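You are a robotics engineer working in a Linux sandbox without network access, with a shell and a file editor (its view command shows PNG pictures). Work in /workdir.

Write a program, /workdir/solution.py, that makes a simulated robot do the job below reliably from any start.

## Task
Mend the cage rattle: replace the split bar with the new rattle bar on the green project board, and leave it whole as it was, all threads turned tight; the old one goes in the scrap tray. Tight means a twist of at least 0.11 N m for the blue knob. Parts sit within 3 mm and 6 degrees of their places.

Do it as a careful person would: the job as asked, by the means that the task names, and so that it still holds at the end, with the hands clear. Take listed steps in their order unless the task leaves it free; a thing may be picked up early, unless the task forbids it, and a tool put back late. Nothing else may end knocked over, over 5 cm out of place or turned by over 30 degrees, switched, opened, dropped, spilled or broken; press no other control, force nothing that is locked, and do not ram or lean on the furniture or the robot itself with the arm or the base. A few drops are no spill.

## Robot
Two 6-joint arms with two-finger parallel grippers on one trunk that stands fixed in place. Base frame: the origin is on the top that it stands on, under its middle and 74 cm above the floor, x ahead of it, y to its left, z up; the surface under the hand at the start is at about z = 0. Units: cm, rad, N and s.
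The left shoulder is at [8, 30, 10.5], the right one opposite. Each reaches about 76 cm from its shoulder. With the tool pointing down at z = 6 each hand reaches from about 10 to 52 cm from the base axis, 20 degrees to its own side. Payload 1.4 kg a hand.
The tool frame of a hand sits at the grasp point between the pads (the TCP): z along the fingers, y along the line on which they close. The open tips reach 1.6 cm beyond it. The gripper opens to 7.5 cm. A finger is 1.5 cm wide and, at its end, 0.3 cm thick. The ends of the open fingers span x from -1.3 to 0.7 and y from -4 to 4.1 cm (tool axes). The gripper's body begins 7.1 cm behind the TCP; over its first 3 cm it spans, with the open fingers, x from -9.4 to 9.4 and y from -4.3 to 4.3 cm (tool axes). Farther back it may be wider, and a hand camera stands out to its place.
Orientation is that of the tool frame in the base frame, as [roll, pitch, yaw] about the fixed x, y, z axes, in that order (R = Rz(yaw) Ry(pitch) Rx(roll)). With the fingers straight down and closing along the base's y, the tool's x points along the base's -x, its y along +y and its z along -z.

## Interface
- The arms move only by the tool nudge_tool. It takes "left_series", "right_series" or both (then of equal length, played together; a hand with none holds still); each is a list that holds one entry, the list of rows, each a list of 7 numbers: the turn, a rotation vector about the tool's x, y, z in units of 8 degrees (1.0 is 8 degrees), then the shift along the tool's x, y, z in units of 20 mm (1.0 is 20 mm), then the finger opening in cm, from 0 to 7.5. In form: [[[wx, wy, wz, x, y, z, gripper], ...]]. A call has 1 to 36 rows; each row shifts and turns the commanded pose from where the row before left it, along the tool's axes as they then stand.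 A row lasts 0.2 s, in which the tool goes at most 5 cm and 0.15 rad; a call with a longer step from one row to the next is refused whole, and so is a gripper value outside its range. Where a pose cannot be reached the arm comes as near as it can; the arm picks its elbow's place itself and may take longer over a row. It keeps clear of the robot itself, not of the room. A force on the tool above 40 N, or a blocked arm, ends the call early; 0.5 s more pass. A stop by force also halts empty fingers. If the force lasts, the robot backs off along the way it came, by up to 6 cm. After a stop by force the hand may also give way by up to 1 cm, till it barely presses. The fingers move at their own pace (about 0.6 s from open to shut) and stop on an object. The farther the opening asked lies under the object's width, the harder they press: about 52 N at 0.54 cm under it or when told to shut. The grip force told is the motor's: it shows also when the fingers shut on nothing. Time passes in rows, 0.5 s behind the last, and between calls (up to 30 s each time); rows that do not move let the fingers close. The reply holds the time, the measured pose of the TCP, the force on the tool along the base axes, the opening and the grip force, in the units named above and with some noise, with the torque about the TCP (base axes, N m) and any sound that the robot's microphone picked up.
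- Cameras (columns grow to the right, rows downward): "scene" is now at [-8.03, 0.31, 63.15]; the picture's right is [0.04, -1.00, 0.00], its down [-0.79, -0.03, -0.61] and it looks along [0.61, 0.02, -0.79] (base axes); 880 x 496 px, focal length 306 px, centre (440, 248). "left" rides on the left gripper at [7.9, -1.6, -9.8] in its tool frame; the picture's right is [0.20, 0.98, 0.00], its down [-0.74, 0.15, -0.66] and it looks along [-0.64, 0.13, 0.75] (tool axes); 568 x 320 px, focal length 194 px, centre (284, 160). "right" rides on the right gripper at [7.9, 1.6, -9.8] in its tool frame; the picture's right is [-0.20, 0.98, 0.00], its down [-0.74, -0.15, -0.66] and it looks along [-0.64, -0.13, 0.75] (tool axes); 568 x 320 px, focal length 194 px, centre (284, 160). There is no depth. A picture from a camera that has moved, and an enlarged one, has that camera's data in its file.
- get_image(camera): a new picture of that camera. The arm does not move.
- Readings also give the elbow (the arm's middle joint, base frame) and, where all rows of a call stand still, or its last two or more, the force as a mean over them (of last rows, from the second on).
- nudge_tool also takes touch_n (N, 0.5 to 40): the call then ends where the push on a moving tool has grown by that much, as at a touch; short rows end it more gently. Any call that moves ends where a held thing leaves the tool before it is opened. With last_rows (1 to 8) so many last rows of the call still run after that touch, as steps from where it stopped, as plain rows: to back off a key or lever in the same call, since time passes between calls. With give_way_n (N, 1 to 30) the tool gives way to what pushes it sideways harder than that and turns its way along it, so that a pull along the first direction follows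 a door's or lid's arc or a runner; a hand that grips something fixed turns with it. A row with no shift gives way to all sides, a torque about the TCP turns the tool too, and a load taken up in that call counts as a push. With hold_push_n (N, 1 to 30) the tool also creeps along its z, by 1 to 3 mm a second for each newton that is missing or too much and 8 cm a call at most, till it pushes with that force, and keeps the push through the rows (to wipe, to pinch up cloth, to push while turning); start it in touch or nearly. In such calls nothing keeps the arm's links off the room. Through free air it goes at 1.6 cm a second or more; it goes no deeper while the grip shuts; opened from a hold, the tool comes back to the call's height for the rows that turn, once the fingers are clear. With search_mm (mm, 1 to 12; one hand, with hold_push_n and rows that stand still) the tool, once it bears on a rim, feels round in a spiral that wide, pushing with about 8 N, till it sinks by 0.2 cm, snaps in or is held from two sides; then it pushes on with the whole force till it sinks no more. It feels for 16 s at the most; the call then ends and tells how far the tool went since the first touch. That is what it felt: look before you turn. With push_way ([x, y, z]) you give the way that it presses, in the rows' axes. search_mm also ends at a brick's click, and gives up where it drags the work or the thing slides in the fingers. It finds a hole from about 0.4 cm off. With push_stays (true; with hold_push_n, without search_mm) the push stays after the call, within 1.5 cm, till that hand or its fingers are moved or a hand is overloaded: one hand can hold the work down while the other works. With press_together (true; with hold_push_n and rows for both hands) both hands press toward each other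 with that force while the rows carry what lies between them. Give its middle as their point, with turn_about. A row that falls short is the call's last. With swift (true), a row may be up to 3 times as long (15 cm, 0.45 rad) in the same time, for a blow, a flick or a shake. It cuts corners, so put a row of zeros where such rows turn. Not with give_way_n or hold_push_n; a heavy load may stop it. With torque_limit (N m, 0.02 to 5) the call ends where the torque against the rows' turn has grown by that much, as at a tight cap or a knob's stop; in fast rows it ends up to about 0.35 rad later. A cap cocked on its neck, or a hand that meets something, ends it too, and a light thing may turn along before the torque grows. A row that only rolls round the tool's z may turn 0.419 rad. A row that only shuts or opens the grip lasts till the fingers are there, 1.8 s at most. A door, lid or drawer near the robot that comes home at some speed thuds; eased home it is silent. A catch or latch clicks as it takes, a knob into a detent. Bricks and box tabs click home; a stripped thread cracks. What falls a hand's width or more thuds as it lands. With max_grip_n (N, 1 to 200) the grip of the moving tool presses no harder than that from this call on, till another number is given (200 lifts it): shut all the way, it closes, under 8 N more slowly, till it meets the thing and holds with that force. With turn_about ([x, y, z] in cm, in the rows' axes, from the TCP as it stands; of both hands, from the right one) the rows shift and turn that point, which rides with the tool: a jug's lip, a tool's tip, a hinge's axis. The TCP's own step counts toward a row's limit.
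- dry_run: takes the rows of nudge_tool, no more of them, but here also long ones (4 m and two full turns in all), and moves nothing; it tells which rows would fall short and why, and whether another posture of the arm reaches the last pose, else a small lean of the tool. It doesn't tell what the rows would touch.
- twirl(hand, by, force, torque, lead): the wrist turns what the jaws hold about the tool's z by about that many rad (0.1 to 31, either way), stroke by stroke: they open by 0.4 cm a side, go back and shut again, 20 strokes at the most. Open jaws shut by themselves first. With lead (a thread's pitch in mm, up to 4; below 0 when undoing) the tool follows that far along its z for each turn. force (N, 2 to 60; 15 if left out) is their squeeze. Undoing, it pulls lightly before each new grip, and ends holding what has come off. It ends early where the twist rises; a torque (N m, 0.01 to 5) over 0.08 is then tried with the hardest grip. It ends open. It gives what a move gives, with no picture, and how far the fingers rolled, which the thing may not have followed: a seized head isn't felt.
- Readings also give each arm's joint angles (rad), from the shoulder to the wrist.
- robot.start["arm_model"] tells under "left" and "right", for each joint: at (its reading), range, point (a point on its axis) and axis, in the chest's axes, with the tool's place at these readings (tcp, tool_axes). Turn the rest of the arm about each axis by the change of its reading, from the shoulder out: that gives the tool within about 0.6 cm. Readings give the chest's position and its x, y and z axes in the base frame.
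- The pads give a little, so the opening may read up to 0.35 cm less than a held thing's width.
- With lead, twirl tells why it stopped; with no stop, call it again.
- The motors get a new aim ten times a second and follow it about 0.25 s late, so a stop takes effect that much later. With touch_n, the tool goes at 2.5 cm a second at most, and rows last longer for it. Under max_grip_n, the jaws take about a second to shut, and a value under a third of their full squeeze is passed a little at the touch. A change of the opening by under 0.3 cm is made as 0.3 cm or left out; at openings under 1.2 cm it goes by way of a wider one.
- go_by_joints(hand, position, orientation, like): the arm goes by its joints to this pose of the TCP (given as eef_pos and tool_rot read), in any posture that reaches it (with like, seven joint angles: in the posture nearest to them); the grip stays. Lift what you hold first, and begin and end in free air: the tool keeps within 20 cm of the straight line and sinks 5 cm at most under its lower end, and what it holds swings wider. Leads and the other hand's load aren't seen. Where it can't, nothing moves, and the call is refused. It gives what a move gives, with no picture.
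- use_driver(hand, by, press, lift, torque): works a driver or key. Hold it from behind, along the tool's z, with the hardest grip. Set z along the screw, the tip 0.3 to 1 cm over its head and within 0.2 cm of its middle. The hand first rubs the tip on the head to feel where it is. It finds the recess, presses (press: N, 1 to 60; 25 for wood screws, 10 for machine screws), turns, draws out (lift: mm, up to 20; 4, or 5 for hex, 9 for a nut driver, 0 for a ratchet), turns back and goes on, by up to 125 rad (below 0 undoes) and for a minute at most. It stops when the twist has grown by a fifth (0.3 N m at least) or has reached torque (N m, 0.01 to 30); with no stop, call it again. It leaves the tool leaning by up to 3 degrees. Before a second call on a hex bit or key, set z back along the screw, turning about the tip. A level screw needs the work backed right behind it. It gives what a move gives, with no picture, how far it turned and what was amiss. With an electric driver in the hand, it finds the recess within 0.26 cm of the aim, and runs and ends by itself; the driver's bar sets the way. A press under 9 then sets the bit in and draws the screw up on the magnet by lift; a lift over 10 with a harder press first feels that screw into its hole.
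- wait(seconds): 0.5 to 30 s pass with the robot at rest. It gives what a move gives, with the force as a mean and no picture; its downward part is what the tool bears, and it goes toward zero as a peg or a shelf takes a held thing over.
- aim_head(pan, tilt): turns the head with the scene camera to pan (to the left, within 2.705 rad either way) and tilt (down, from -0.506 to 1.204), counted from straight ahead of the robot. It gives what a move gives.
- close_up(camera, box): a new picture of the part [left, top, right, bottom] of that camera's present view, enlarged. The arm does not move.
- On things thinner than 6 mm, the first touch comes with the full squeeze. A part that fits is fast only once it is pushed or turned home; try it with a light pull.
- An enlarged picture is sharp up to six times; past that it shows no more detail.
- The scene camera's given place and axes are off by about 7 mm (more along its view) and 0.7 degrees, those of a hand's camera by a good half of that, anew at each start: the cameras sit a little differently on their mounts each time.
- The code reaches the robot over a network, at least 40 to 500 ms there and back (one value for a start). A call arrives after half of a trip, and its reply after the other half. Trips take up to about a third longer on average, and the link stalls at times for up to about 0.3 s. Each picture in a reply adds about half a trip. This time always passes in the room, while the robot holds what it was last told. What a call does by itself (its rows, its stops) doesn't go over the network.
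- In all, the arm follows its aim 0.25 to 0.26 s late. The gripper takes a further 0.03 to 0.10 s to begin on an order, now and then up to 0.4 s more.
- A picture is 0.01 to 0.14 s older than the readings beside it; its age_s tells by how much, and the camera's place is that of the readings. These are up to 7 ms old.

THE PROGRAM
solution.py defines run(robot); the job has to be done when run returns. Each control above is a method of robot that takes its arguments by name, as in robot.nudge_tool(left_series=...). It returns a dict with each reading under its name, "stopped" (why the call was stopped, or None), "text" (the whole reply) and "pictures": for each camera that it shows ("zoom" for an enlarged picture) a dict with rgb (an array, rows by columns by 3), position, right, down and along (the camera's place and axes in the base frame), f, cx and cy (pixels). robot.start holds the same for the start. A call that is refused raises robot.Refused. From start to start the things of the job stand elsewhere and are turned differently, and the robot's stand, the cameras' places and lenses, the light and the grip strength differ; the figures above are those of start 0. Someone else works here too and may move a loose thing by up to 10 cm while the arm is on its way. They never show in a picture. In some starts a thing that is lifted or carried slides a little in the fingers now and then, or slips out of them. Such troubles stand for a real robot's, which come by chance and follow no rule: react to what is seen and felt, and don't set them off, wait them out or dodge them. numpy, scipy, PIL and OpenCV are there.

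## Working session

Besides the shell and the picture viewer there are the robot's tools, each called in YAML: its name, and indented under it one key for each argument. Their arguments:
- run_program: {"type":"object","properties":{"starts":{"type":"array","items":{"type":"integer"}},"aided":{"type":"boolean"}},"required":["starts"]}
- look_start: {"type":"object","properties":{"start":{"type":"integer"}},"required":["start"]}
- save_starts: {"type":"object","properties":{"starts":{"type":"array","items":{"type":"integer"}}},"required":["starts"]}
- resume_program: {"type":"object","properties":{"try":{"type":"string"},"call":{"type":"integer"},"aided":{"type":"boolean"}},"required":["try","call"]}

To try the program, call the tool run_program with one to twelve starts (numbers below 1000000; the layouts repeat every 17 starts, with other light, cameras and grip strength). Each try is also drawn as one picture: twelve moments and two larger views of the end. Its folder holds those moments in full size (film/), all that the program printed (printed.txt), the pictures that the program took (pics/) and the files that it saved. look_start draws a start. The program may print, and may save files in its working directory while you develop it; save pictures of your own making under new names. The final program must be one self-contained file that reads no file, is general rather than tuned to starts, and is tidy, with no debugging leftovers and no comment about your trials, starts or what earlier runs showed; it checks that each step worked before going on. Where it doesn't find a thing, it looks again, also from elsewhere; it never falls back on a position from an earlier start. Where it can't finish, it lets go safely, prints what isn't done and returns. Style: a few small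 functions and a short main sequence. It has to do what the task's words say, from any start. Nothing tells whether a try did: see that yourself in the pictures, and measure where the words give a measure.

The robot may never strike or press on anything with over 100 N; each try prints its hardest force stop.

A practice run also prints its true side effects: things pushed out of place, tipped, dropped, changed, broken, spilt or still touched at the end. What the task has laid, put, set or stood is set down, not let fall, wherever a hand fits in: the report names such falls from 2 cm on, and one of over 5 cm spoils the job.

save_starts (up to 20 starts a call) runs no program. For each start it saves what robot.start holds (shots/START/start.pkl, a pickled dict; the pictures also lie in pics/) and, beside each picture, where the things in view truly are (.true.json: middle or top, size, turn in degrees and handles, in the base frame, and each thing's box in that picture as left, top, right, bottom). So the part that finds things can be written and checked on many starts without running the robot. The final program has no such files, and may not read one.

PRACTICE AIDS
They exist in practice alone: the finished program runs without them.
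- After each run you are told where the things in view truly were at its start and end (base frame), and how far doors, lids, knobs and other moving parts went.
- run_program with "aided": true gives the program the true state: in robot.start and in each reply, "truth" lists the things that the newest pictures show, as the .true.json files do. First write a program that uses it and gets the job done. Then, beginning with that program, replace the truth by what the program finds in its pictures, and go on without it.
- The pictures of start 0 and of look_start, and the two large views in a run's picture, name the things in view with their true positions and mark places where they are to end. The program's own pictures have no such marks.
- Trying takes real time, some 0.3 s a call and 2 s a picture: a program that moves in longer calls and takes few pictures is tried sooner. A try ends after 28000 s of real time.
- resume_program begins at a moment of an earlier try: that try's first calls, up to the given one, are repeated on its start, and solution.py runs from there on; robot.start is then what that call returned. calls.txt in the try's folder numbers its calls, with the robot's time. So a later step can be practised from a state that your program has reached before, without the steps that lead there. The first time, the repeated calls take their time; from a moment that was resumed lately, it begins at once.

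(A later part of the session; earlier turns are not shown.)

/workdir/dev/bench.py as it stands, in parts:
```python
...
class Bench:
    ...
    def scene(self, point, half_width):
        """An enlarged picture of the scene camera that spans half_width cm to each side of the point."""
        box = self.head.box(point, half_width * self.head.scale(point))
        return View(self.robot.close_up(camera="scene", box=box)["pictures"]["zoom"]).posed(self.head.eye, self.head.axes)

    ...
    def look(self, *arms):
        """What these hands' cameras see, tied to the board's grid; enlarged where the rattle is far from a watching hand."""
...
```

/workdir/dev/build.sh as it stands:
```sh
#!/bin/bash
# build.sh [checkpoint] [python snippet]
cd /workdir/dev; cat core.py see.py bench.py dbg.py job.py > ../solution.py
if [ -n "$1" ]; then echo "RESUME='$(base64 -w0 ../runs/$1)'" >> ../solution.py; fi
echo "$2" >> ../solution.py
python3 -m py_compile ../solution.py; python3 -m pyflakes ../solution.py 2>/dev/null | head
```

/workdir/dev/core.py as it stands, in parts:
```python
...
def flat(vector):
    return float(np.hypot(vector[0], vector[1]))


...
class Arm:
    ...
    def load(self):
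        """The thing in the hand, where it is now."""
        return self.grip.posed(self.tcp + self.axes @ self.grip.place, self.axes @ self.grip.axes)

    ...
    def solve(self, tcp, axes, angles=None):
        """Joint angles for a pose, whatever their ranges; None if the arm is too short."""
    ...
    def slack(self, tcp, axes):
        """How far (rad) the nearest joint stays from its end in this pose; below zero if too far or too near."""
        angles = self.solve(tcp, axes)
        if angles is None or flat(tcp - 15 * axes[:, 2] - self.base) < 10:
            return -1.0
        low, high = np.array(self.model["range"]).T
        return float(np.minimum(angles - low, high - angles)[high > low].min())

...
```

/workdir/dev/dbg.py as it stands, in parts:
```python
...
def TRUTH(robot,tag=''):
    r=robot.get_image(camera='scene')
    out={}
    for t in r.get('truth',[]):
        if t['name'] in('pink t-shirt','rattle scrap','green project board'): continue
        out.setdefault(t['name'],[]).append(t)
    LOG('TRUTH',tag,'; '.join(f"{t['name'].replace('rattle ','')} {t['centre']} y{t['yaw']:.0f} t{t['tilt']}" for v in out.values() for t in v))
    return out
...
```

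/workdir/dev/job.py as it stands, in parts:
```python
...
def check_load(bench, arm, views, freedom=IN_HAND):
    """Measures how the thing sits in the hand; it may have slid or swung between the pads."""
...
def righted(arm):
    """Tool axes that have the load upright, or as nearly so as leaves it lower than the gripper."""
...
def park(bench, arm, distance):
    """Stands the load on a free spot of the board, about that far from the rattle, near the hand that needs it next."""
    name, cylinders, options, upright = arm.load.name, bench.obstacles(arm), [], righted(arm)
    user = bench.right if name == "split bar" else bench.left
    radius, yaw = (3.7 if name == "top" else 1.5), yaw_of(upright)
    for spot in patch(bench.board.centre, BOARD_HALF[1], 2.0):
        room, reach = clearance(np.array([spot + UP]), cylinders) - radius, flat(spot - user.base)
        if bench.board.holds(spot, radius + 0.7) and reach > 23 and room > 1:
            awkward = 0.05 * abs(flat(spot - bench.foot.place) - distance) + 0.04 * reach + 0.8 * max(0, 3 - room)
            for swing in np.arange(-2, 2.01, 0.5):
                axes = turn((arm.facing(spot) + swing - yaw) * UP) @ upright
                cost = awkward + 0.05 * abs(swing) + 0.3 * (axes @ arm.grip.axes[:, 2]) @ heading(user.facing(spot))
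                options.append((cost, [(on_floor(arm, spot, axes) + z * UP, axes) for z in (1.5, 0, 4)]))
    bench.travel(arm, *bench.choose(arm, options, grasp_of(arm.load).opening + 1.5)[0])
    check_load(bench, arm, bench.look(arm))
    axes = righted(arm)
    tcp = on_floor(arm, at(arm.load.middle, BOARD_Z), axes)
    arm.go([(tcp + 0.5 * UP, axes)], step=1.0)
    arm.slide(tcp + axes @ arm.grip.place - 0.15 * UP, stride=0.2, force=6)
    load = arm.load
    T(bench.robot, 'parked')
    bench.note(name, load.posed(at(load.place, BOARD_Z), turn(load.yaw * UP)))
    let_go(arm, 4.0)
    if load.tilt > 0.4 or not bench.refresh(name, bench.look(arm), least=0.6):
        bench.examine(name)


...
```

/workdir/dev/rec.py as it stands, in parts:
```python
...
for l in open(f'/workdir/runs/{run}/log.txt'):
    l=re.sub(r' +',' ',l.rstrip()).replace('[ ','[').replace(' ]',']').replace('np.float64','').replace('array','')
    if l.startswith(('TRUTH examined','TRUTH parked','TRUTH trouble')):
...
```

```bash
cd /workdir/runs; grep -n "^find\|^examine\|TROUBLE\|refresh knob.*share 0.[0-3]" 057_start54/log.txt | cut -c1-140; grep "^TRUTH" 057_start54/log.txt | grep -o "TRUTH [a-z_]*\| blue knob \[[^]]*\] y-*[0-9]*" | tr '\n' ' ' | sed 's/TRUTH/\n/g' | grep -v stroke | head -20; cat 057_start54/printed.txt; ls 060_start104/pics | grep png | awk -F_ '$1>=330 && $1<=372' | tr '\n' ' '
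```

```text
7:find rattle 1 [26.54  1.86  0.8 ] yaw 0.0 [0. 0. 1.] 0.98
9:find tray 1 [ 26.53 -12.6    0.8 ] yaw 0.1 [0. 0. 1.] 0.74
11:find new bar 1 [26.46 14.84  0.8 ] yaw 0.1 [0. 0. 1.] 1.0
63:TROUBLE take_knob_off the right hand has no hold on the foot
72:find rattle 0 [26.53  1.87  0.8 ] yaw 0.1 [0. 0. 1.] 0.97
73:find tray 0 [ 26.51 -12.64   0.8 ] yaw 0.2 [0. 0. 1.] 0.73
74:find new bar 0 [26.47 14.84  0.8 ] yaw 0.2 [0. 0. 1.] 1.0
496:find split bar 1 [ 24.1  -14.92   1.7 ] yaw 39.7 [0.77 0.64 0.  ] 0.84
534:TROUBLE fit_new_bar the left arm was stopped on its way (stopped in row 10 (left hand): the held thing left the tool; the commanded pose
544:find rattle 0 [26.52  1.95  0.8 ] yaw 1.8 [0. 0. 1.] 0.99
545:find tray 0 [ 26.5  -12.65   0.8 ] yaw 0.2 [0. 0. 1.] 0.74
546:find knob 0 [32.8  19.86  0.8 ] yaw 94.7 [0. 0. 1.] 1.0
547:find top 0 [18.38 10.59  0.8 ] yaw 44.1 [0. 0. 1.] 1.0
548:find split bar 0 [ 24.1  -14.92   1.7 ] yaw 39.7 [0.77 0.64 0.  ] 0.85
562:examine new bar (20, 29) 3 [36.99  2.84  1.31] [-1.   -0.09  0.01] 1.0 0.97
621:examine new bar (20, 29) 3 [34.76 11.74  1.34] [-0.03  1.    0.  ] 1.0 0.97
690:examine new bar (20, 29) 3 [34.45 16.72  1.34] [0.09 1.   0.  ] 1.0 0.97
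759:examine new bar (20, 29) 3 [34.5  11.04  1.33] [0. 1. 0.] 1.0 0.97
764:TROUBLE fit_new_bar the new bar has fallen over
770:find rattle 0 [26.52  1.95  0.8 ] yaw 1.8 [0. 0. 1.] 0.98
771:find tray 0 [ 26.5  -12.65   0.8 ] yaw 0.2 [0. 0. 1.] 0.74
772:find knob 0 [32.8  19.86  0.8 ] yaw 94.7 [0. 0. 1.] 0.0
786:examine knob (20, 29) 3 [29.45 11.21  1.9 ] [-0.    0.01  1.  ] 0.99 0.99
787:examine knob (20, 29) 3 [29.37 11.18  1.76] [-0.96 -0.26 -0.03] 0.81 0.75
788:examine knob (20, 29) 3 [29.4  11.21  1.76] [-0.95  0.31 -0.03] 0.76 0.69
790:find top 0 [18.38 10.59  0.8 ] yaw 44.1 [0. 0. 1.] 1.0
791:find split bar 0 [ 24.12 -14.92   1.7 ] yaw 39.7 [0.77 0.64 0.  ] 0.85
792:find new bar 0 [34.51  7.46  1.33] yaw 39.2 [0. 1. 0.] 1.0
1491:find rattle 0 [27.19  1.66  0.8 ] yaw -4.2 [0. 0. 1.] 0.97

 survey  blue knob [26.55  1.86 11.1 ] y90 
 trouble  blue knob [26.55  1.86 11.1 ] y-153 
 parked  blue knob [32.85 19.86  1.8 ] y33 
 take_knob_off  blue knob [32.85 19.86  1.8 ] y33 
 parked  blue knob [32.85 19.86  1.8 ] y33 
 take_top_off  blue knob [32.85 19.86  1.8 ] y33 
 laid 
 scrap_split_bar  blue knob [32.85 19.86  1.9 ] y33 
 trouble  blue knob [32.85 19.86  1.9 ] y33 
 examined  blue knob [32.85 19.86  1.9 ] y33 
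 parked  blue knob [32.85 19.86  1.9 ] y33 
 examined  blue knob [32.85 19.86  1.9 ] y33 
 parked  blue knob [29.55 11.26  1.9 ] y12 
 examined  blue knob [29.55 11.26  1.9 ] y12 
 parked  blue knob [29.55 11.26  1.9 ] y12 
 examined  blue knob [29.55 11.26  1.9 ] y12 
 trouble  blue knob [29.55 11.26  1.9 ] y12 
 examined  blue knob [29.55 11.26  1.9 ] y12 
 parked  blue knob [29.55 11.26  1.9 ] y12 
While trying to take the knob off: the right hand has no hold on the foot.
While trying to stand the new bar in the free socket: the left arm was stopped on its way (stopped in row 10 (left hand): the held thing left the tool; the commanded pose is now the measured one).
While trying to stand the new bar in the free socket: the new bar has fallen over.
The rattle is mended, its knob is tight and the split bar lies in the scrap tray.
332_right.png 334_right.png 344_right.png 346_left.png 348_zoom.png 351_zoom.png 352_zoom.png 353_zoom.png 355_left.png 356_zoom.png 358_right.png 359_zoom.png 363_left.png 366_left.png 368_left.png 
```

```bash
cd /workdir/runs; sed -n '562,870p' 057_start54/log.txt | grep -v "register\|nudge\|slide\|^travel" | sed 's/  */ /g; s/np.float64//g; s/array//g' | grep "^choose\|load\|TRUTH\|^examine\|TROUBLE\|max_grip\|refresh" | sed 's/^\(TRUTH [a-z]*\).*\(bar \[[^]]*\] y[-0-9]* t[1-9][0-9]*\);.*split.*/\1 \2/' | cut -c1-230 | head -70
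```

```text
examine new bar (20, 29) 3 [36.99 2.84 1.31] [-1. -0.09 0.01] 1.0 0.97
TRUTH examined bar [37.05 2.86 1.3 ] y96 t90
choose left new bar (0.94, 0.2, (1.39)) [(([39.54, 3.07, 6.23]), 5, (0.1)), (([39.54, 3.07, 2.73]), 5, (0.1))]
choose left new bar (0.94, 0.2, (1.39)) [(([39.54, 3.07, 6.23]), 5, (0.1)), (([39.54, 3.07, 2.73]), 5, (0.1))]
 refresh new bar [33.45 2.48 1.34] d [ 0.04 -0.03 0. ] yaw 171.7 tilt 90.4 share 1.00
 refresh new bar [33.44 2.48 1.34] d [-0.01 0. 0. ] yaw 171.7 tilt 90.4 share 1.00
 refresh new bar [33.44 2.49 1.34] d [0. 0.01 0. ] yaw 171.7 tilt 90.4 share 1.00
l t 661.3 p [39.54 3.11 2.78] yaw 6 z [0.11 0.01] F [ 5.9 -4.1 2.3] M [0. 0.04 0. ] w 0.83 30.6 {'max_grip_n': 25} oF [-1.6, -0.7, -0.6]
choose left None (1.86, 0.52, (1.49)) [(([34.58, 13.58, 8.34]), -87, (1.06)), (([34.58, 13.58, 6.84]), -87, (1.06)), (([34.58, 13.58, 10.84]), -87, (1.06))]
 load new bar [34.35 15.58 2.83] d [-0.01 -0.02 -0.06] axis [ 1.33 -35.11] share 0.92
TRUTH parked bar [34.75 13.46 3.9 ] y9 t38
choose left None (8.39, 0.16, (0.39)) [(([33.69, 26.52, 13. ]), -86, (0.7))]
choose right None (2.96, 0.83, (0.35)) [(([33.69, -3.4 , 13. ]), 86, (0.7))]
examine new bar (20, 29) 3 [34.76 11.74 1.34] [-0.03 1. 0. ] 1.0 0.97
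TRUTH examined bar [34.85 11.76 1.3 ] y1 t90
choose left new bar (1.28, 0.71, (0.78)) [(([34.66, 15.32, 6. ]), -88, (0.65)), (([34.66, 15.32, 2.5 ]), -88, (0.65))]
choose left new bar (1.28, 0.71, (0.78)) [(([34.66, 15.32, 6. ]), -88, (0.65)), (([34.66, 15.32, 2.5 ]), -88, (0.65))]
 refresh new bar [34.85 8.1 1.33] d [-0.01 -0.05 0. ] yaw 118.4 tilt 89.9 share 1.00
 refresh new bar [34.85 8.1 1.33] d [0.01 0. 0. ] yaw 118.4 tilt 89.9 share 1.00
 refresh new bar [34.86 8.07 1.33] d [ 0.01 -0.03 0. ] yaw 118.4 tilt 89.9 share 1.00
l t 742.9 p [34.8 15.16 2.55] yaw -89 z [ 0.02 -0.61] F [2.9 0. 2.7] M [ 0. 0.13 -0.02] w 0.86 31.7 {'max_grip_n': 25} oF [-1.3, -0.8, -1.1]
choose left None (1.82, 0.47, (1.44)) [(([34.53, 15.07, 9.39]), 85, (0.91)), (([34.53, 15.07, 7.89]), 85, (0.91)), (([34.53, 15.07, 11.89]), 85, (0.91))]
TRUTH parked bar [34.05 13.16 4.4 ] y161 t167
 refresh new bar [34.2 13.85 0.8 ] d [0.08 0.03 0. ] yaw -93.7 tilt 0.0 share 0.38
choose left None (9.13, 0.12, (0.56)) [(([31.17, 31.29, 13. ]), -77, (0.7))]
choose right None (2.27, 0.9, (0.35)) [(([33.39, 1.7 , 13. ]), 86, (0.7))]
examine new bar (20, 29) 3 [34.45 16.72 1.34] [0.09 1. 0. ] 1.0 0.97
TRUTH examined bar [34.55 16.76 1.3 ] y175 t90
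choose left new bar (1.22, 0.32, (1.24)) [(([34.19, 13.89, 6.28]), -95, (0.1)), (([34.19, 13.89, 2.78]), -95, (0.1))]
choose left new bar (1.22, 0.32, (1.24)) [(([34.19, 13.89, 6.28]), -95, (0.1)), (([34.19, 13.89, 2.78]), -95, (0.1))]
 refresh new bar [34.8 20.3 1.35] d [ 0.01 -0. 0. ] yaw 44.5 tilt 90.1 share 1.00
 refresh new bar [34.8 20.3 1.35] d [ 0. -0. 0.] yaw 44.5 tilt 90.1 share 1.00
 refresh new bar [34.8 20.29 1.35] d [ 0. -0. 0.] yaw 44.5 tilt 90.1 share 1.00
l t 822.4 p [34.2 13.88 2.58] yaw -95 z [0.01 0.1 ] F [ 1. -1.3 1.2] M [ 0.06 0. -0.04] w 0.86 33.8 {'max_grip_n': 25} oF [-1.4, -0.6, -1.0]
choose left None (2.16, 0.48, (1.45)) [(([34.54, 13.97, 8.88]), -87, (1.09)), (([34.54, 13.97, 7.38]), -87, (1.09)), (([34.54, 13.97, 11.38]), -87, (1.09))]
 load new bar [34.44 15.2 2.75] d [ 0.01 -0.08 -0.02] axis [ -0.02 -22.97] share 0.90
TRUTH parked bar [34.55 13.86 4.2 ] y-162 t22
choose left None (8.39, 0.18, (0.39)) [(([33.39, 25.92, 13. ]), -86, (0.7))]
choose right None (2.96, 0.85, (0.35)) [(([33.39, -4. , 13. ]), 86, (0.7))]
examine new bar (20, 29) 3 [34.5 11.04 1.33] [0. 1. 0.] 1.0 0.97
TRUTH examined bar [34.55 11.06 1.3 ] y180 t90
choose right None (8.36, 0.6, (0.37)) [(([ 29.69, -12.96, 13. ]), -268, (0.7))]
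TROUBLE fit_new_bar the new bar has fallen over
TRUTH trouble bar [34.55 11.06 1.3 ] y180 t90
choose left None (8.39, 0.16, (0.38)) [(([28.29, 26.22, 13. ]), -86, (0.7))]
choose right None (2.96, 0.9, (0.34)) [(([28.29, -3.7 , 13. ]), 86, (0.7))]
examine knob (20, 29) 3 [29.45 11.21 1.9 ] [-0. 0.01 1. ] 0.99 0.99
examine knob (20, 29) 3 [29.37 11.18 1.76] [-0.96 -0.26 -0.03] 0.81 0.75
examine knob (20, 29) 3 [29.4 11.21 1.76] [-0.95 0.31 -0.03] 0.76 0.69
TRUTH examined bar [34.55 11.06 1.3 ] y180 t90
choose left new bar (2.13, 0.7, (0.78)) [(([34.51, 14.64, 5.99]), -90, (0.65)), (([34.51, 14.64, 2.49]), -90, (0.65))]
choose left new bar (2.13, 0.7, (0.78)) [(([34.51, 14.64, 5.99]), -90, (0.65)), (([34.51, 14.64, 2.49]), -90, (0.65))]
 refresh new bar [34.48 7.4 1.33] d [-0.02 -0.06 0. ] yaw 39.0 tilt 90.0 share 1.00
 refresh new bar [34.49 7.39 1.33] d [ 0.01 -0.01 0. ] yaw 39.0 tilt 90.0 share 1.00
 refresh new bar [34.5 7.36 1.33] d [ 0.01 -0.03 0. ] yaw 39.0 tilt 90.0 share 1.00
l t 954.3 p [34.62 14.43 2.53] yaw -90 z [-0. -0.61] F [-0.4 0.7 3.5] M [0.01 0.07 0.03] w 0.86 31.5 {'max_grip_n': 25} oF [-0.4, 0.0, 0.0]
choose left None (3.96, 0.43, (1.37)) [(([32.45, 19.06, 9.37]), -270, (0.92)), (([32.45, 19.06, 7.87]), -270, (0.92)), (([32.45, 19.06, 11.87]), -270, (0.92))]
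TRUTH parked bar [32.05 17.96 4.4 ] y-14 t179
 refresh new bar [31.92 17.95 0.8 ] d [-0.08 0.19 0. ] yaw -89.0 tilt 0.0 share 1.00
choose right None (8.36, 0.6, (0.37)) [(([ 29.7 , -12.96, 13. ]), -268, (0.7))]
choose left new bar (3.55, 0.52, (0.0)) [(([31.75, 18.03, 11.17]), -25, (0.3)), (([31.75, 18.03, 7.67]), -25, (0.3))]
 refresh new bar [31.93 17.97 0.8 ] d [0.02 0.02 0. ] yaw -88.6 tilt 0.0 share 1.00
 refresh new bar [31.92 17.98 0.8 ] d [-0.01 0.01 0. ] yaw -88.6 tilt 0.0 share 1.00
 refresh new bar [31.95 17.98 0.8 ] d [ 0.03 -0. 0. ] yaw -88.6 tilt 0.0 share 1.00
l t 1008.0 p [31.79 18.12 7.59] yaw -25 z [ 0.28 -0.12] F [ 0.9 -1. 2.2] M [ 0.02 0.07 -0.01] w 0.88 32.4 {'max_grip_n': 25} oF [-0.3, -0.4, -0.1]
```

```bash
cd /workdir/dev; python3 - <<'E'
def sub(f,a,b,n=1):
    s=open(f).read(); assert s.count(a)==n,(f,a,s.count(a)); open(f,'w').write(s.replace(a,b))
sub('job.py','''    check_load(bench, arm, bench.look(arm))
    axes = righted(arm)
''','''    if not check_load(bench, arm, bench.look(arm)):
        check_load(bench, arm, [bench.scene(arm.load.middle, 11)])
    axes = righted(arm)
''')
E
grep CHECKPOINT ../runs/057_start54/log.txt | tr '\n' ';'; ./build.sh 057_start54/ck_trouble1.pkl 'STOP=1; UPSET=True'
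```

```text
CHECKPOINT survey 16;CHECKPOINT trouble0 45;CHECKPOINT take_knob_off 232;CHECKPOINT take_top_off 262;CHECKPOINT scrap_split_bar 299;CHECKPOINT trouble1 316;CHECKPOINT trouble2 453;CHECKPOINT fit_new_bar 537;CHECKPOINT put_top_back 597;CHECKPOINT put_knob_back 854;CHECKPOINT finish 859;
```

resume_program:
  try: "057_start54"
  call: 316
  aided: true

```text
start 54: the program ran to its end; ended at 899 s after 154 calls; force stops 0; side effects: none; picture: runs/065_start54/film.png
truly, at the start (base frame, cm): rattle bar middle [26.3, 3.6, 4.8], turned 90.0 degrees; rattle bar middle [26.3, 0.4, 4.8], turned 90.0 degrees; rattle bar middle [28.5, 15.0, 4.4], turned 90.0 degrees; rattle top middle [28.5, 2.0, 8.7], turned 90.0 degrees; blue knob middle [28.5, 2.0, 11.1], turned 90.0 degrees; rattle scrap top [28.5, -12.5, 1.2], turned 90.0 degrees; scrap tray middle [28.5, -12.5, 1.9], turned 90.0 degrees; rattle foot middle [28.5, 2.0, 5.7], turned 90.0 degrees; green project board middle [28.5, 2.0, 1.2], turned 90.0 degrees; pink t-shirt middle [13.9, 50.7, 3.2], its own corners (two of the hem, then the upper outer ends) [[24.1, 53.4, 0.2], [15.2, 54.9, 0.1], [6.6, 57.9, 0.3], [17.7, 41.4, 0.1]], the middle of its top edge [4.3, 47.3, 0.9], 23% lying open
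truly, at the end (base frame, cm): red rattle ring middle [28.5, 2.1, 3.0], turned 92.0 degrees; yellow rattle ring middle [28.5, 2.1, 4.5], turned 92.0 degrees; rattle bar middle [29.3, 4.7, 4.8], turned 91.0 degrees; rattle bar middle [26.3, 3.6, 4.8], turned 91.0 degrees; rattle bar middle [26.4, 0.5, 4.8], turned 92.0 degrees; rattle bar middle [29.4, -0.4, 4.8], turned 91.0 degrees; rattle bar middle [31.2, 2.2, 4.8], turned 149.0 degrees; rattle top middle [20.4, 10.8, 2.1], turned 134.0 degrees; blue knob middle [31.5, 11.3, 1.9], turned 10.0 degrees; split bar middle [28.8, -12.5, 1.7], turned 130.0 degrees; rattle scrap top [28.5, -12.5, 1.2], turned 90.0 degrees; rattle foot middle [28.5, 2.1, 5.7], turned 92.0 degrees; green project board middle [28.5, 2.0, 1.2], turned 90.0 degrees; scrap tray middle [28.5, -12.5, 1.9], turned 90.0 degrees
While trying to stand the new bar in the free socket: the left arm was stopped on its way (out of reach).
The rattle is mended, its knob is tight and the split bar lies in the scrap tray.
```

```bash
cd /workdir/runs; cat > ../dev/story.sh <<'E'
#!/bin/bash
grep -v "register\|nudge\|slide" $1/log.txt | sed 's/  */ /g; s/np.float64//g; s/array//g' | grep "^choose left\|^choose right [a-z]\| load\|TRUTH\|^examine\|TROUBLE\|out of reach\|^travel" | sed 's/^\(TRUTH [a-z]*\).*\(bar \[[^]]*\] y[-0-9]* t[1-9][0-9]*\);.*\(knob \[[^]]*\]\).*/\1 \2 \3/' | cut -c1-${2:-200}
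E
chmod +x ../dev/story.sh; ../dev/story.sh 065_start54 260 | head -60
```

```text
travel left [32.57 2.15 10.72] [32.99 31.99 15. ] 10.7
travel right [ 29.81 -13.11 13.07] [ 32.99 -32.01 15. ] 13.1
choose left None (8.39, 0.45, (0.37)) [(([33.99, 17.82, 13. ]), -86, (0.7))]
travel left [32.98 32.08 15.16] [33.99 17.82 13. ] 13.0
travel right [ 32.94 -32.1 15.14] [ 33.99 -12.1 13. ] 13.0
travel left [33.71 17.67 13.07] [32.99 31.99 15. ] 13.1
travel right [ 33.83 -11.48 12.2 ] [ 32.99 -32.01 15. ] 12.2
examine new bar (20, 29) 3 [37. 2.84 1.31] [-1. -0.09 0.01] 1.0 0.97
TRUTH examined bar [37.05 2.86 1.3 ] y96 t90 knob [32.85 19.86 1.9 ]
choose left new bar (0.94, 0.2, (1.39)) [(([39.54, 3.07, 6.24]), 5, (0.1)), (([39.54, 3.07, 2.74]), 5, (0.1))]
choose left new bar (0.94, 0.2, (1.39)) [(([39.54, 3.07, 6.24]), 5, (0.1)), (([39.54, 3.07, 2.74]), 5, (0.1))]
travel left [33.15 31.95 15.13] [39.54 3.07 6.24] 6.2
choose left None (1.82, 0.52, (1.49)) [(([34.53, 13.52, 8.4 ]), -87, (1.05)), (([34.53, 13.52, 6.9 ]), -87, (1.05)), (([34.53, 13.52, 10.9 ]), -87, (1.05))]
travel left [39.66 3.08 5.22] [34.53 13.52 8.4 ] 8.0
 load new bar [34.31 15.66 2.6 ] d [ 0.01 -0.05 0.06] axis [ 1.77 -34.69] share 0.91
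TRUTH parked bar [34.35 13.56 3.9 ] y17 t37 knob [32.85 19.86 1.9 ]
travel left [34.55 13.25 10.56] [32.99 31.99 15. ] 11.3
choose left None (8.39, 0.16, (0.39)) [(([33.39, 26.52, 13. ]), -86, (0.7))]
travel left [33.08 32.07 15.18] [33.39 26.52 13. ] 13.0
travel right [ 33.05 -32.01 15.02] [33.39 -3.4 13. ] 13.0
travel left [33.39 26.45 12.94] [32.99 31.99 15. ] 12.9
travel right [33.69 -3.52 13.07] [ 32.99 -32.01 15. ] 13.1
examine new bar (20, 29) 3 [34.53 11.66 1.33] [-0.08 1. 0. ] 1.0 0.97
TRUTH examined bar [34.55 11.66 1.3 ] y5 t90 knob [32.85 19.86 1.9 ]
choose left new bar (1.77, 0.78, (0.87)) [(([34.3 , 14.33, 5.98]), -85, (0.65)), (([34.3 , 14.33, 2.48]), -85, (0.65))]
choose left new bar (1.77, 0.78, (0.87)) [(([34.3 , 14.33, 5.98]), -85, (0.65)), (([34.3 , 14.33, 2.48]), -85, (0.65))]
travel left [33.09 31.9 15.07] [34.3 14.33 5.98] 6.0
choose left None (3.44, 0.52, (1.55)) [(([15.33, 1.85, 8.63]), -184, (0.92)), (([15.33, 1.85, 7.13]), -184, (0.92)), (([15.33, 1.85, 11.13]), -184, (0.92))]
travel left [34.26 14.46 4.78] [15.33 1.85 8.63] 13.9
l t 750.4 p [15.38 2.2 13.91] yaw -183 z [ 0.78 -0.03] F [-0.1 -1.9 0.3] M [0.02 0.02 0.02] w 0.88 21.2 ["left hand out of reach, approached as far as the arm can: row 29 (row 29: the arm would meet the robot's body; short by 0.3 cm and 0.035 rad)"] oF [-0.2, 
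TROUBLE fit_new_bar the left arm was stopped on its way (out of reach)
TRUTH trouble bar [16.45 2.06 10.8 ] y-125 t177 knob [29.55 11.16 1.9 ]
travel left [15.38 2.2 13.91] [32.99 31.99 15. ] 13.9
choose left None (8.39, 0.17, (0.38)) [(([28.59, 26.22, 13. ]), -86, (0.7))]
travel left [33.33 31.87 15.36] [28.59 26.22 13. ] 13.0
travel right [ 33.04 -31.9 14.93] [28.59 -3.7 13. ] 13.0
travel left [28.87 25.87 13.02] [32.99 31.99 15. ] 13.0
travel right [28.79 -3.92 12.63] [ 32.99 -32.01 15. ] 12.6
examine knob (20, 29) 3 [29.48 11.13 1.89] [0. 0. 1.] 0.99 0.99
examine knob (20, 29) 3 [29.41 11.11 1.75] [-0.97 -0.26 -0.03] 0.83 0.76
examine knob (20, 29) 3 [29.44 11.12 1.76] [-0.95 0.31 -0.03] 0.77 0.7
TRUTH examined bar [34.55 32.86 12.5 ] y85 t127 knob [29.55 11.16 1.9 ]
choose left None (3.3, 0.45, (1.37)) [(([32.46, 19.08, 8.63]), -270, (0.92)), (([32.46, 19.08, 7.13]), -270, (0.92)), (([32.46, 19.08, 11.13]), -270, (0.92))]
travel left [33.17 32.07 15.03] [32.46 19.08 8.63] 8.6
 load new bar [32.44 17.79 1.87] d [ 0.01 -0.17 -0.03] axis [-1.36 3.56] share 0.90
TRUTH parked bar [32.35 18.06 4.5 ] y147 t179 knob [29.55 11.16 1.9 ]
travel left [32.35 14.03 10.97] [32.99 31.99 15. ] 11.0
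choose left None (11.32, 0.12, (0.86)) [(([24.89, 30.87, 13. ]), -60, (0.7))]
travel left [32.85 32.14 14.94] [24.89 30.87 13. ] 13.0
travel right [ 33.28 -31.91 15.02] [31.29 2.9 13. ] 13.7
travel left [25.41 30.9 13.32] [32.99 31.99 15. ] 13.3
travel right [31.62 3.04 12.93] [ 32.99 -32.01 15. ] 13.6
examine new bar (20, 29) 3 [32.25 17.96 4.38] [-0. -0. 1.] 0.67 0.67
TRUTH examined bar [32.35 17.96 4.4 ] y146 t180 knob [29.55 11.16 1.9 ]
choose left new bar (3.53, 0.54, (0.0)) [(([32.1 , 18.03, 11.15]), -25, (0.3)), (([32.1 , 18.03, 7.65]), -25, (0.3))]
travel left [33.03 32.03 15.1 ] [32.1 18.03 11.15] 11.2
travel right [ 33.06 -32. 15.11] [ 29.7 -12.96 13. ] 13.0
choose left None (0.59, 0.5, 0.06) [(([29.1 , 2.07, 10.33]), -18, (0.3)), (([29.1 , 2.07, 8.03]), -18, (0.3))]
travel left [32.2 17.97 9.95] [32.59 2.18 10.33] 10.0
 load new bar [32.47 2.63 3.33] d [-0.01 0.03 0.04] axis [-0.2 -1.23] share 0.78
```

```bash
cd /workdir/runs; grep -l "would meet" */log.txt | tr '\n' ' '; echo; grep -h "would meet" */log.txt | sed 's/  */ /g' | sed 's/F \[.*\["/ /' | cut -c1-220 | head -20; cat > /tmp/w.py <<'E'
import re,glob,numpy as np
R=[]
for f in glob.glob('/workdir/runs/0[456]*/log.txt'):
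    for l in open(f):
        m=re.match(r'([lr]) t [\d.]+ p \[([^\]]*)\] yaw (\S+) z \[([^\]]*)\]',l)
        if m:
            p=np.array(m[2].split(),float); z=np.array(m[4].split(),float)
            w=p[:2]-15*z; R.append((round(np.hypot(*w),1),m[1],p.round(0).tolist(),m[3],w.round(0).tolist(),f[14:26],'meet' in l))
R.sort(); seen=set()
for r in R:
    k=(r[5],round(r[0]/2))
    if k not in seen and len(seen)<25: seen.add(k); print(r)
E
python3 /tmp/w.py
```

```text
019_start0/log.txt 029_start3/log.txt 031_start3/log.txt 032_start3/log.txt 047_start25/log.txt 065_start54/log.txt 
r t 46.9 p [ 19.54 -11.95 12.29] yaw 8 z [0.12 0.11] F [-1.5 -2.3 -1.8] M [ 0.06 0. -0.07] w 0.0 0.1 ['right hand out of reach, approached as far as the arm can: row 10 (row 10: the arm would meet the other arm; short by
r t 48.1 p [ 19.58 -11.76 12.12] yaw 7 z [0.12 0.1 ] F [ 1.2 -0.9 1.9] M [ 0.01 0.05 -0.03] w 0.0 0.1 ['right hand out of reach, approached as far as the arm can: row 2 (row 2: the arm would meet the other arm; short by 
r t 49.1 p [ 19.69 -11.84 12.1 ] yaw 6 z [0.12 0.1 ] F [-1.3 -0.8 0.5] M [-0.04 0.07 -0.01] w 0.0 0.0 ['right hand out of reach, approached as far as the arm can: row 2 (row 2: the arm would meet the other arm; short by 
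r t 50.1 p [ 19.7 -11.84 12.09] yaw 6 z [0.12 0.1 ] F [-1.6 -0.6 0.6] M [ 0. 0.04 -0.07] w 0.0 0.1 ['right hand out of reach, approached as far as the arm can: row 2 (row 2: the arm would meet the other arm; short by 2.1
r t 51.1 p [ 19.76 -11.81 12.04] yaw 6 z [0.12 0.1 ] F [-0.4 0.4 1.6] M [-0.01 0.03 -0.06] w 0.0 0.0 ['right hand out of reach, approached as far as the arm can: row 2 (row 2: the arm would meet the other arm; short by 2
r t 51.9 p [ 19.84 -11.76 11.94] yaw 6 z [0.12 0.11] F [-0.8 1.3 2. ] M [ 0.03 0.03 -0.07] w 0.0 0.0 ['right hand out of reach, approached as far as the arm can: row 1 (row 1: the arm would meet the other arm; short by 0
r t 52.7 p [ 19.83 -11.75 11.94] yaw 6 z [0.12 0.11] F [0.4 0.1 0.9] M [ 0.04 -0.01 -0.04] w 0.0 0.0 ['right hand out of reach, approached as far as the arm can: row 1 (row 1: the arm would meet the other arm; short by 0
r t 53.5 p [ 19.83 -11.75 11.93] yaw 6 z [0.12 0.11] F [-0.4 0.1 0.9] M [ 0.01 -0.01 -0.07] w 0.0 0.0 ['right hand out of reach, approached as far as the arm can: row 1 (row 1: the arm would meet the other arm; short by 
r t 54.3 p [ 19.83 -11.76 11.93] yaw 6 z [0.12 0.11] F [0. 0.9 0.7] M [ 0.01 0.01 -0.04] w 0.0 0.0 ['right hand out of reach, approached as far as the arm can: row 1 (row 1: the arm would meet the other arm; short by 0.5
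r t 73.0 p [ 18.87 -12.04 13.7 ] yaw 10 z [0.1 0.08] F [0.6 0.4 0.7] M [-0.01 0.05 -0.08] w 0.0 0.0 ['right hand out of reach, approached as far as the arm can: row 3 (row 3: the arm would meet the other arm; short by 1.
l t 44.7 p [27.89 2.14 11.88] yaw -54 z [ 0.12 -0.17] F [ 1.9 -2.2 1.9] M [0.07 0. 0.05] w 4.44 0.0 ['left hand out of reach, approached as far as the arm can: row 12 (row 12: the arm would meet the other arm; short by 0
0.1 0.7 4.4 left hand would fall short: row 9, 10, 11, 12, 13, 14, 15, 16, 17 (row 9: the arm would meet the other arm; short by 0.0 cm and 0.07 rad; another posture of the arm reaches the last pose)
0.1 0 4.4 left hand would fall short: row 9, 10, 11, 12, 13, 14, 15, 16, 17 (row 9: the arm would meet the other arm; short by 0.0 cm and 0.105 rad; another posture of the arm reaches the last pose)
0.1 -0.7 4.4 left hand would fall short: row 9, 10, 11, 12, 13, 14, 15, 16, 17 (row 9: the arm would meet the other arm; short by 0.0 cm and 0.14 rad; another posture of the arm reaches the last pose)
0.1 -1.4 4.4 left hand would fall short: row 9, 10, 11, 12, 13, 14, 15, 16, 17 (row 9: the arm would meet the other arm; short by 0.0 cm and 0.14 rad; another posture of the arm reaches the last pose)
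0.1 -3 4.4 left hand would fall short: row 9, 10, 11, 12, 13, 14, 15, 16, 17 (row 9: the arm would meet the other arm; short by 0.0 cm and 0.14 rad; another posture of the arm reaches the last pose)
l t 279.3 p [17.86 20.46 9.18] yaw -39 z [ 0.23 -0.17]  left hand out of reach, approached as far as the arm can: row 14 (row 14: the arm would meet the robot's body; short by 1.2 cm and 0.0 rad)"]
l t 490.2 p [19.9 25.14 13.64] yaw -18 z [ 0.47 -0.15]  left hand out of reach, approached as far as the arm can: row 11 (row 11: the arm would meet the robot's body; short by 1.5 cm and 0.052 rad)"] oF [-1.2, -0.8, -1.0
l t 750.4 p [15.38 2.2 13.91] yaw -183 z [ 0.78 -0.03]  left hand out of reach, approached as far as the arm can: row 29 (row 29: the arm would meet the robot's body; short by 0.3 cm and 0.035 rad)"] oF [-0.2, 0.2, -0.1]
(np.float64(4.5), 'l', [15.0, 2.0, 14.0], '-183', [4.0, 3.0], '065_start54/', True)
(np.float64(17.6), 'l', [22.0, 10.0, 7.0], '-7', [14.0, 11.0], '063_start122', False)
(np.float64(18.0), 'l', [18.0, 11.0, 4.0], '-14', [14.0, 12.0], '057_start54/', False)
(np.float64(18.4), 'l', [19.0, 10.0, 4.0], '-13', [15.0, 11.0], '047_start20/', False)
(np.float64(18.6), 'l', [24.0, 4.0, 4.0], '-11', [18.0, 6.0], '057_start40/', False)
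(np.float64(19.0), 'l', [18.0, 11.0, 4.0], '-29', [14.0, 13.0], '057_start54/', False)
(np.float64(19.3), 'l', [20.0, 11.0, 5.0], '-10', [15.0, 12.0], '042_start3/l', False)
(np.float64(19.6), 'l', [19.0, 10.0, 8.0], '-27', [16.0, 12.0], '047_start20/', False)
(np.float64(20.0), 'l', [20.0, 12.0, 5.0], '-8', [16.0, 12.0], '055_start34/', False)
(np.float64(20.0), 'l', [26.0, 5.0, 4.0], '-9', [19.0, 6.0], '042_start1/l', False)
(np.float64(20.1), 'l', [20.0, 11.0, 4.0], '-8', [16.0, 12.0], '061_start122', False)
(np.float64(20.1), 'l', [20.0, 12.0, 5.0], '-8', [16.0, 12.0], '063_start122', False)
(np.float64(20.2), 'l', [26.0, 3.0, 10.0], '-37', [17.0, 10.0], '059_start21/', False)
(np.float64(20.6), 'l', [24.0, 5.0, 7.0], '-11', [20.0, 6.0], '042_start4/l', False)
(np.float64(20.7), 'l', [26.0, 5.0, 4.0], '-7', [20.0, 6.0], '055_start38/', False)
(np.float64(20.9), 'l', [24.0, 5.0, 6.0], '-26', [20.0, 7.0], '057_start40/', False)
(np.float64(20.9), 'l', [27.0, -1.0, 4.0], '-49', [19.0, 9.0], '053_start21/', False)
(np.float64(20.9), 'r', [22.0, -5.0, 9.0], '-35', [16.0, -14.0], '041_start0/l', False)
(np.float64(20.9), 'r', [23.0, -4.0, 7.0], '-35', [17.0, -13.0], '040_start0/l', False)
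(np.float64(21.0), 'l', [25.0, 4.0, 7.0], '-1', [21.0, 4.0], '042_start8/l', False)
(np.float64(21.1), 'l', [20.0, 12.0, 8.0], '-23', [16.0, 13.0], '061_start122', False)
(np.float64(21.1), 'l', [24.0, 5.0, 4.0], '-26', [20.0, 7.0], '057_start40/', False)
(np.float64(21.1), 'l', [25.0, 4.0, 4.0], '-2', [21.0, 4.0], '042_start8/l', False)
(np.float64(21.1), 'l', [25.0, 5.0, 5.0], '-10', [20.0, 6.0], '042_start4/l', False)
(np.float64(21.1), 'l', [25.0, 6.0, 5.0], '-9', [20.0, 7.0], '061_start106', False)
```

```bash
cd /workdir/dev; python3 - <<'E'
def sub(f,a,b,n=1):
    s=open(f).read(); assert s.count(a)==n,(f,a,s.count(a)); open(f,'w').write(s.replace(a,b))
sub('core.py','''        angles = self.solve(tcp, axes)
        if angles is None or flat(tcp - 15 * axes[:, 2] - self.base) < 10:
''','''        angles, wrist = self.solve(tcp, axes), tcp - 15 * axes[:, 2]
        if angles is None or flat(wrist - self.base) < 10 or flat(wrist) < 13:
''')
E
./build.sh
```

```text
(no output)
```

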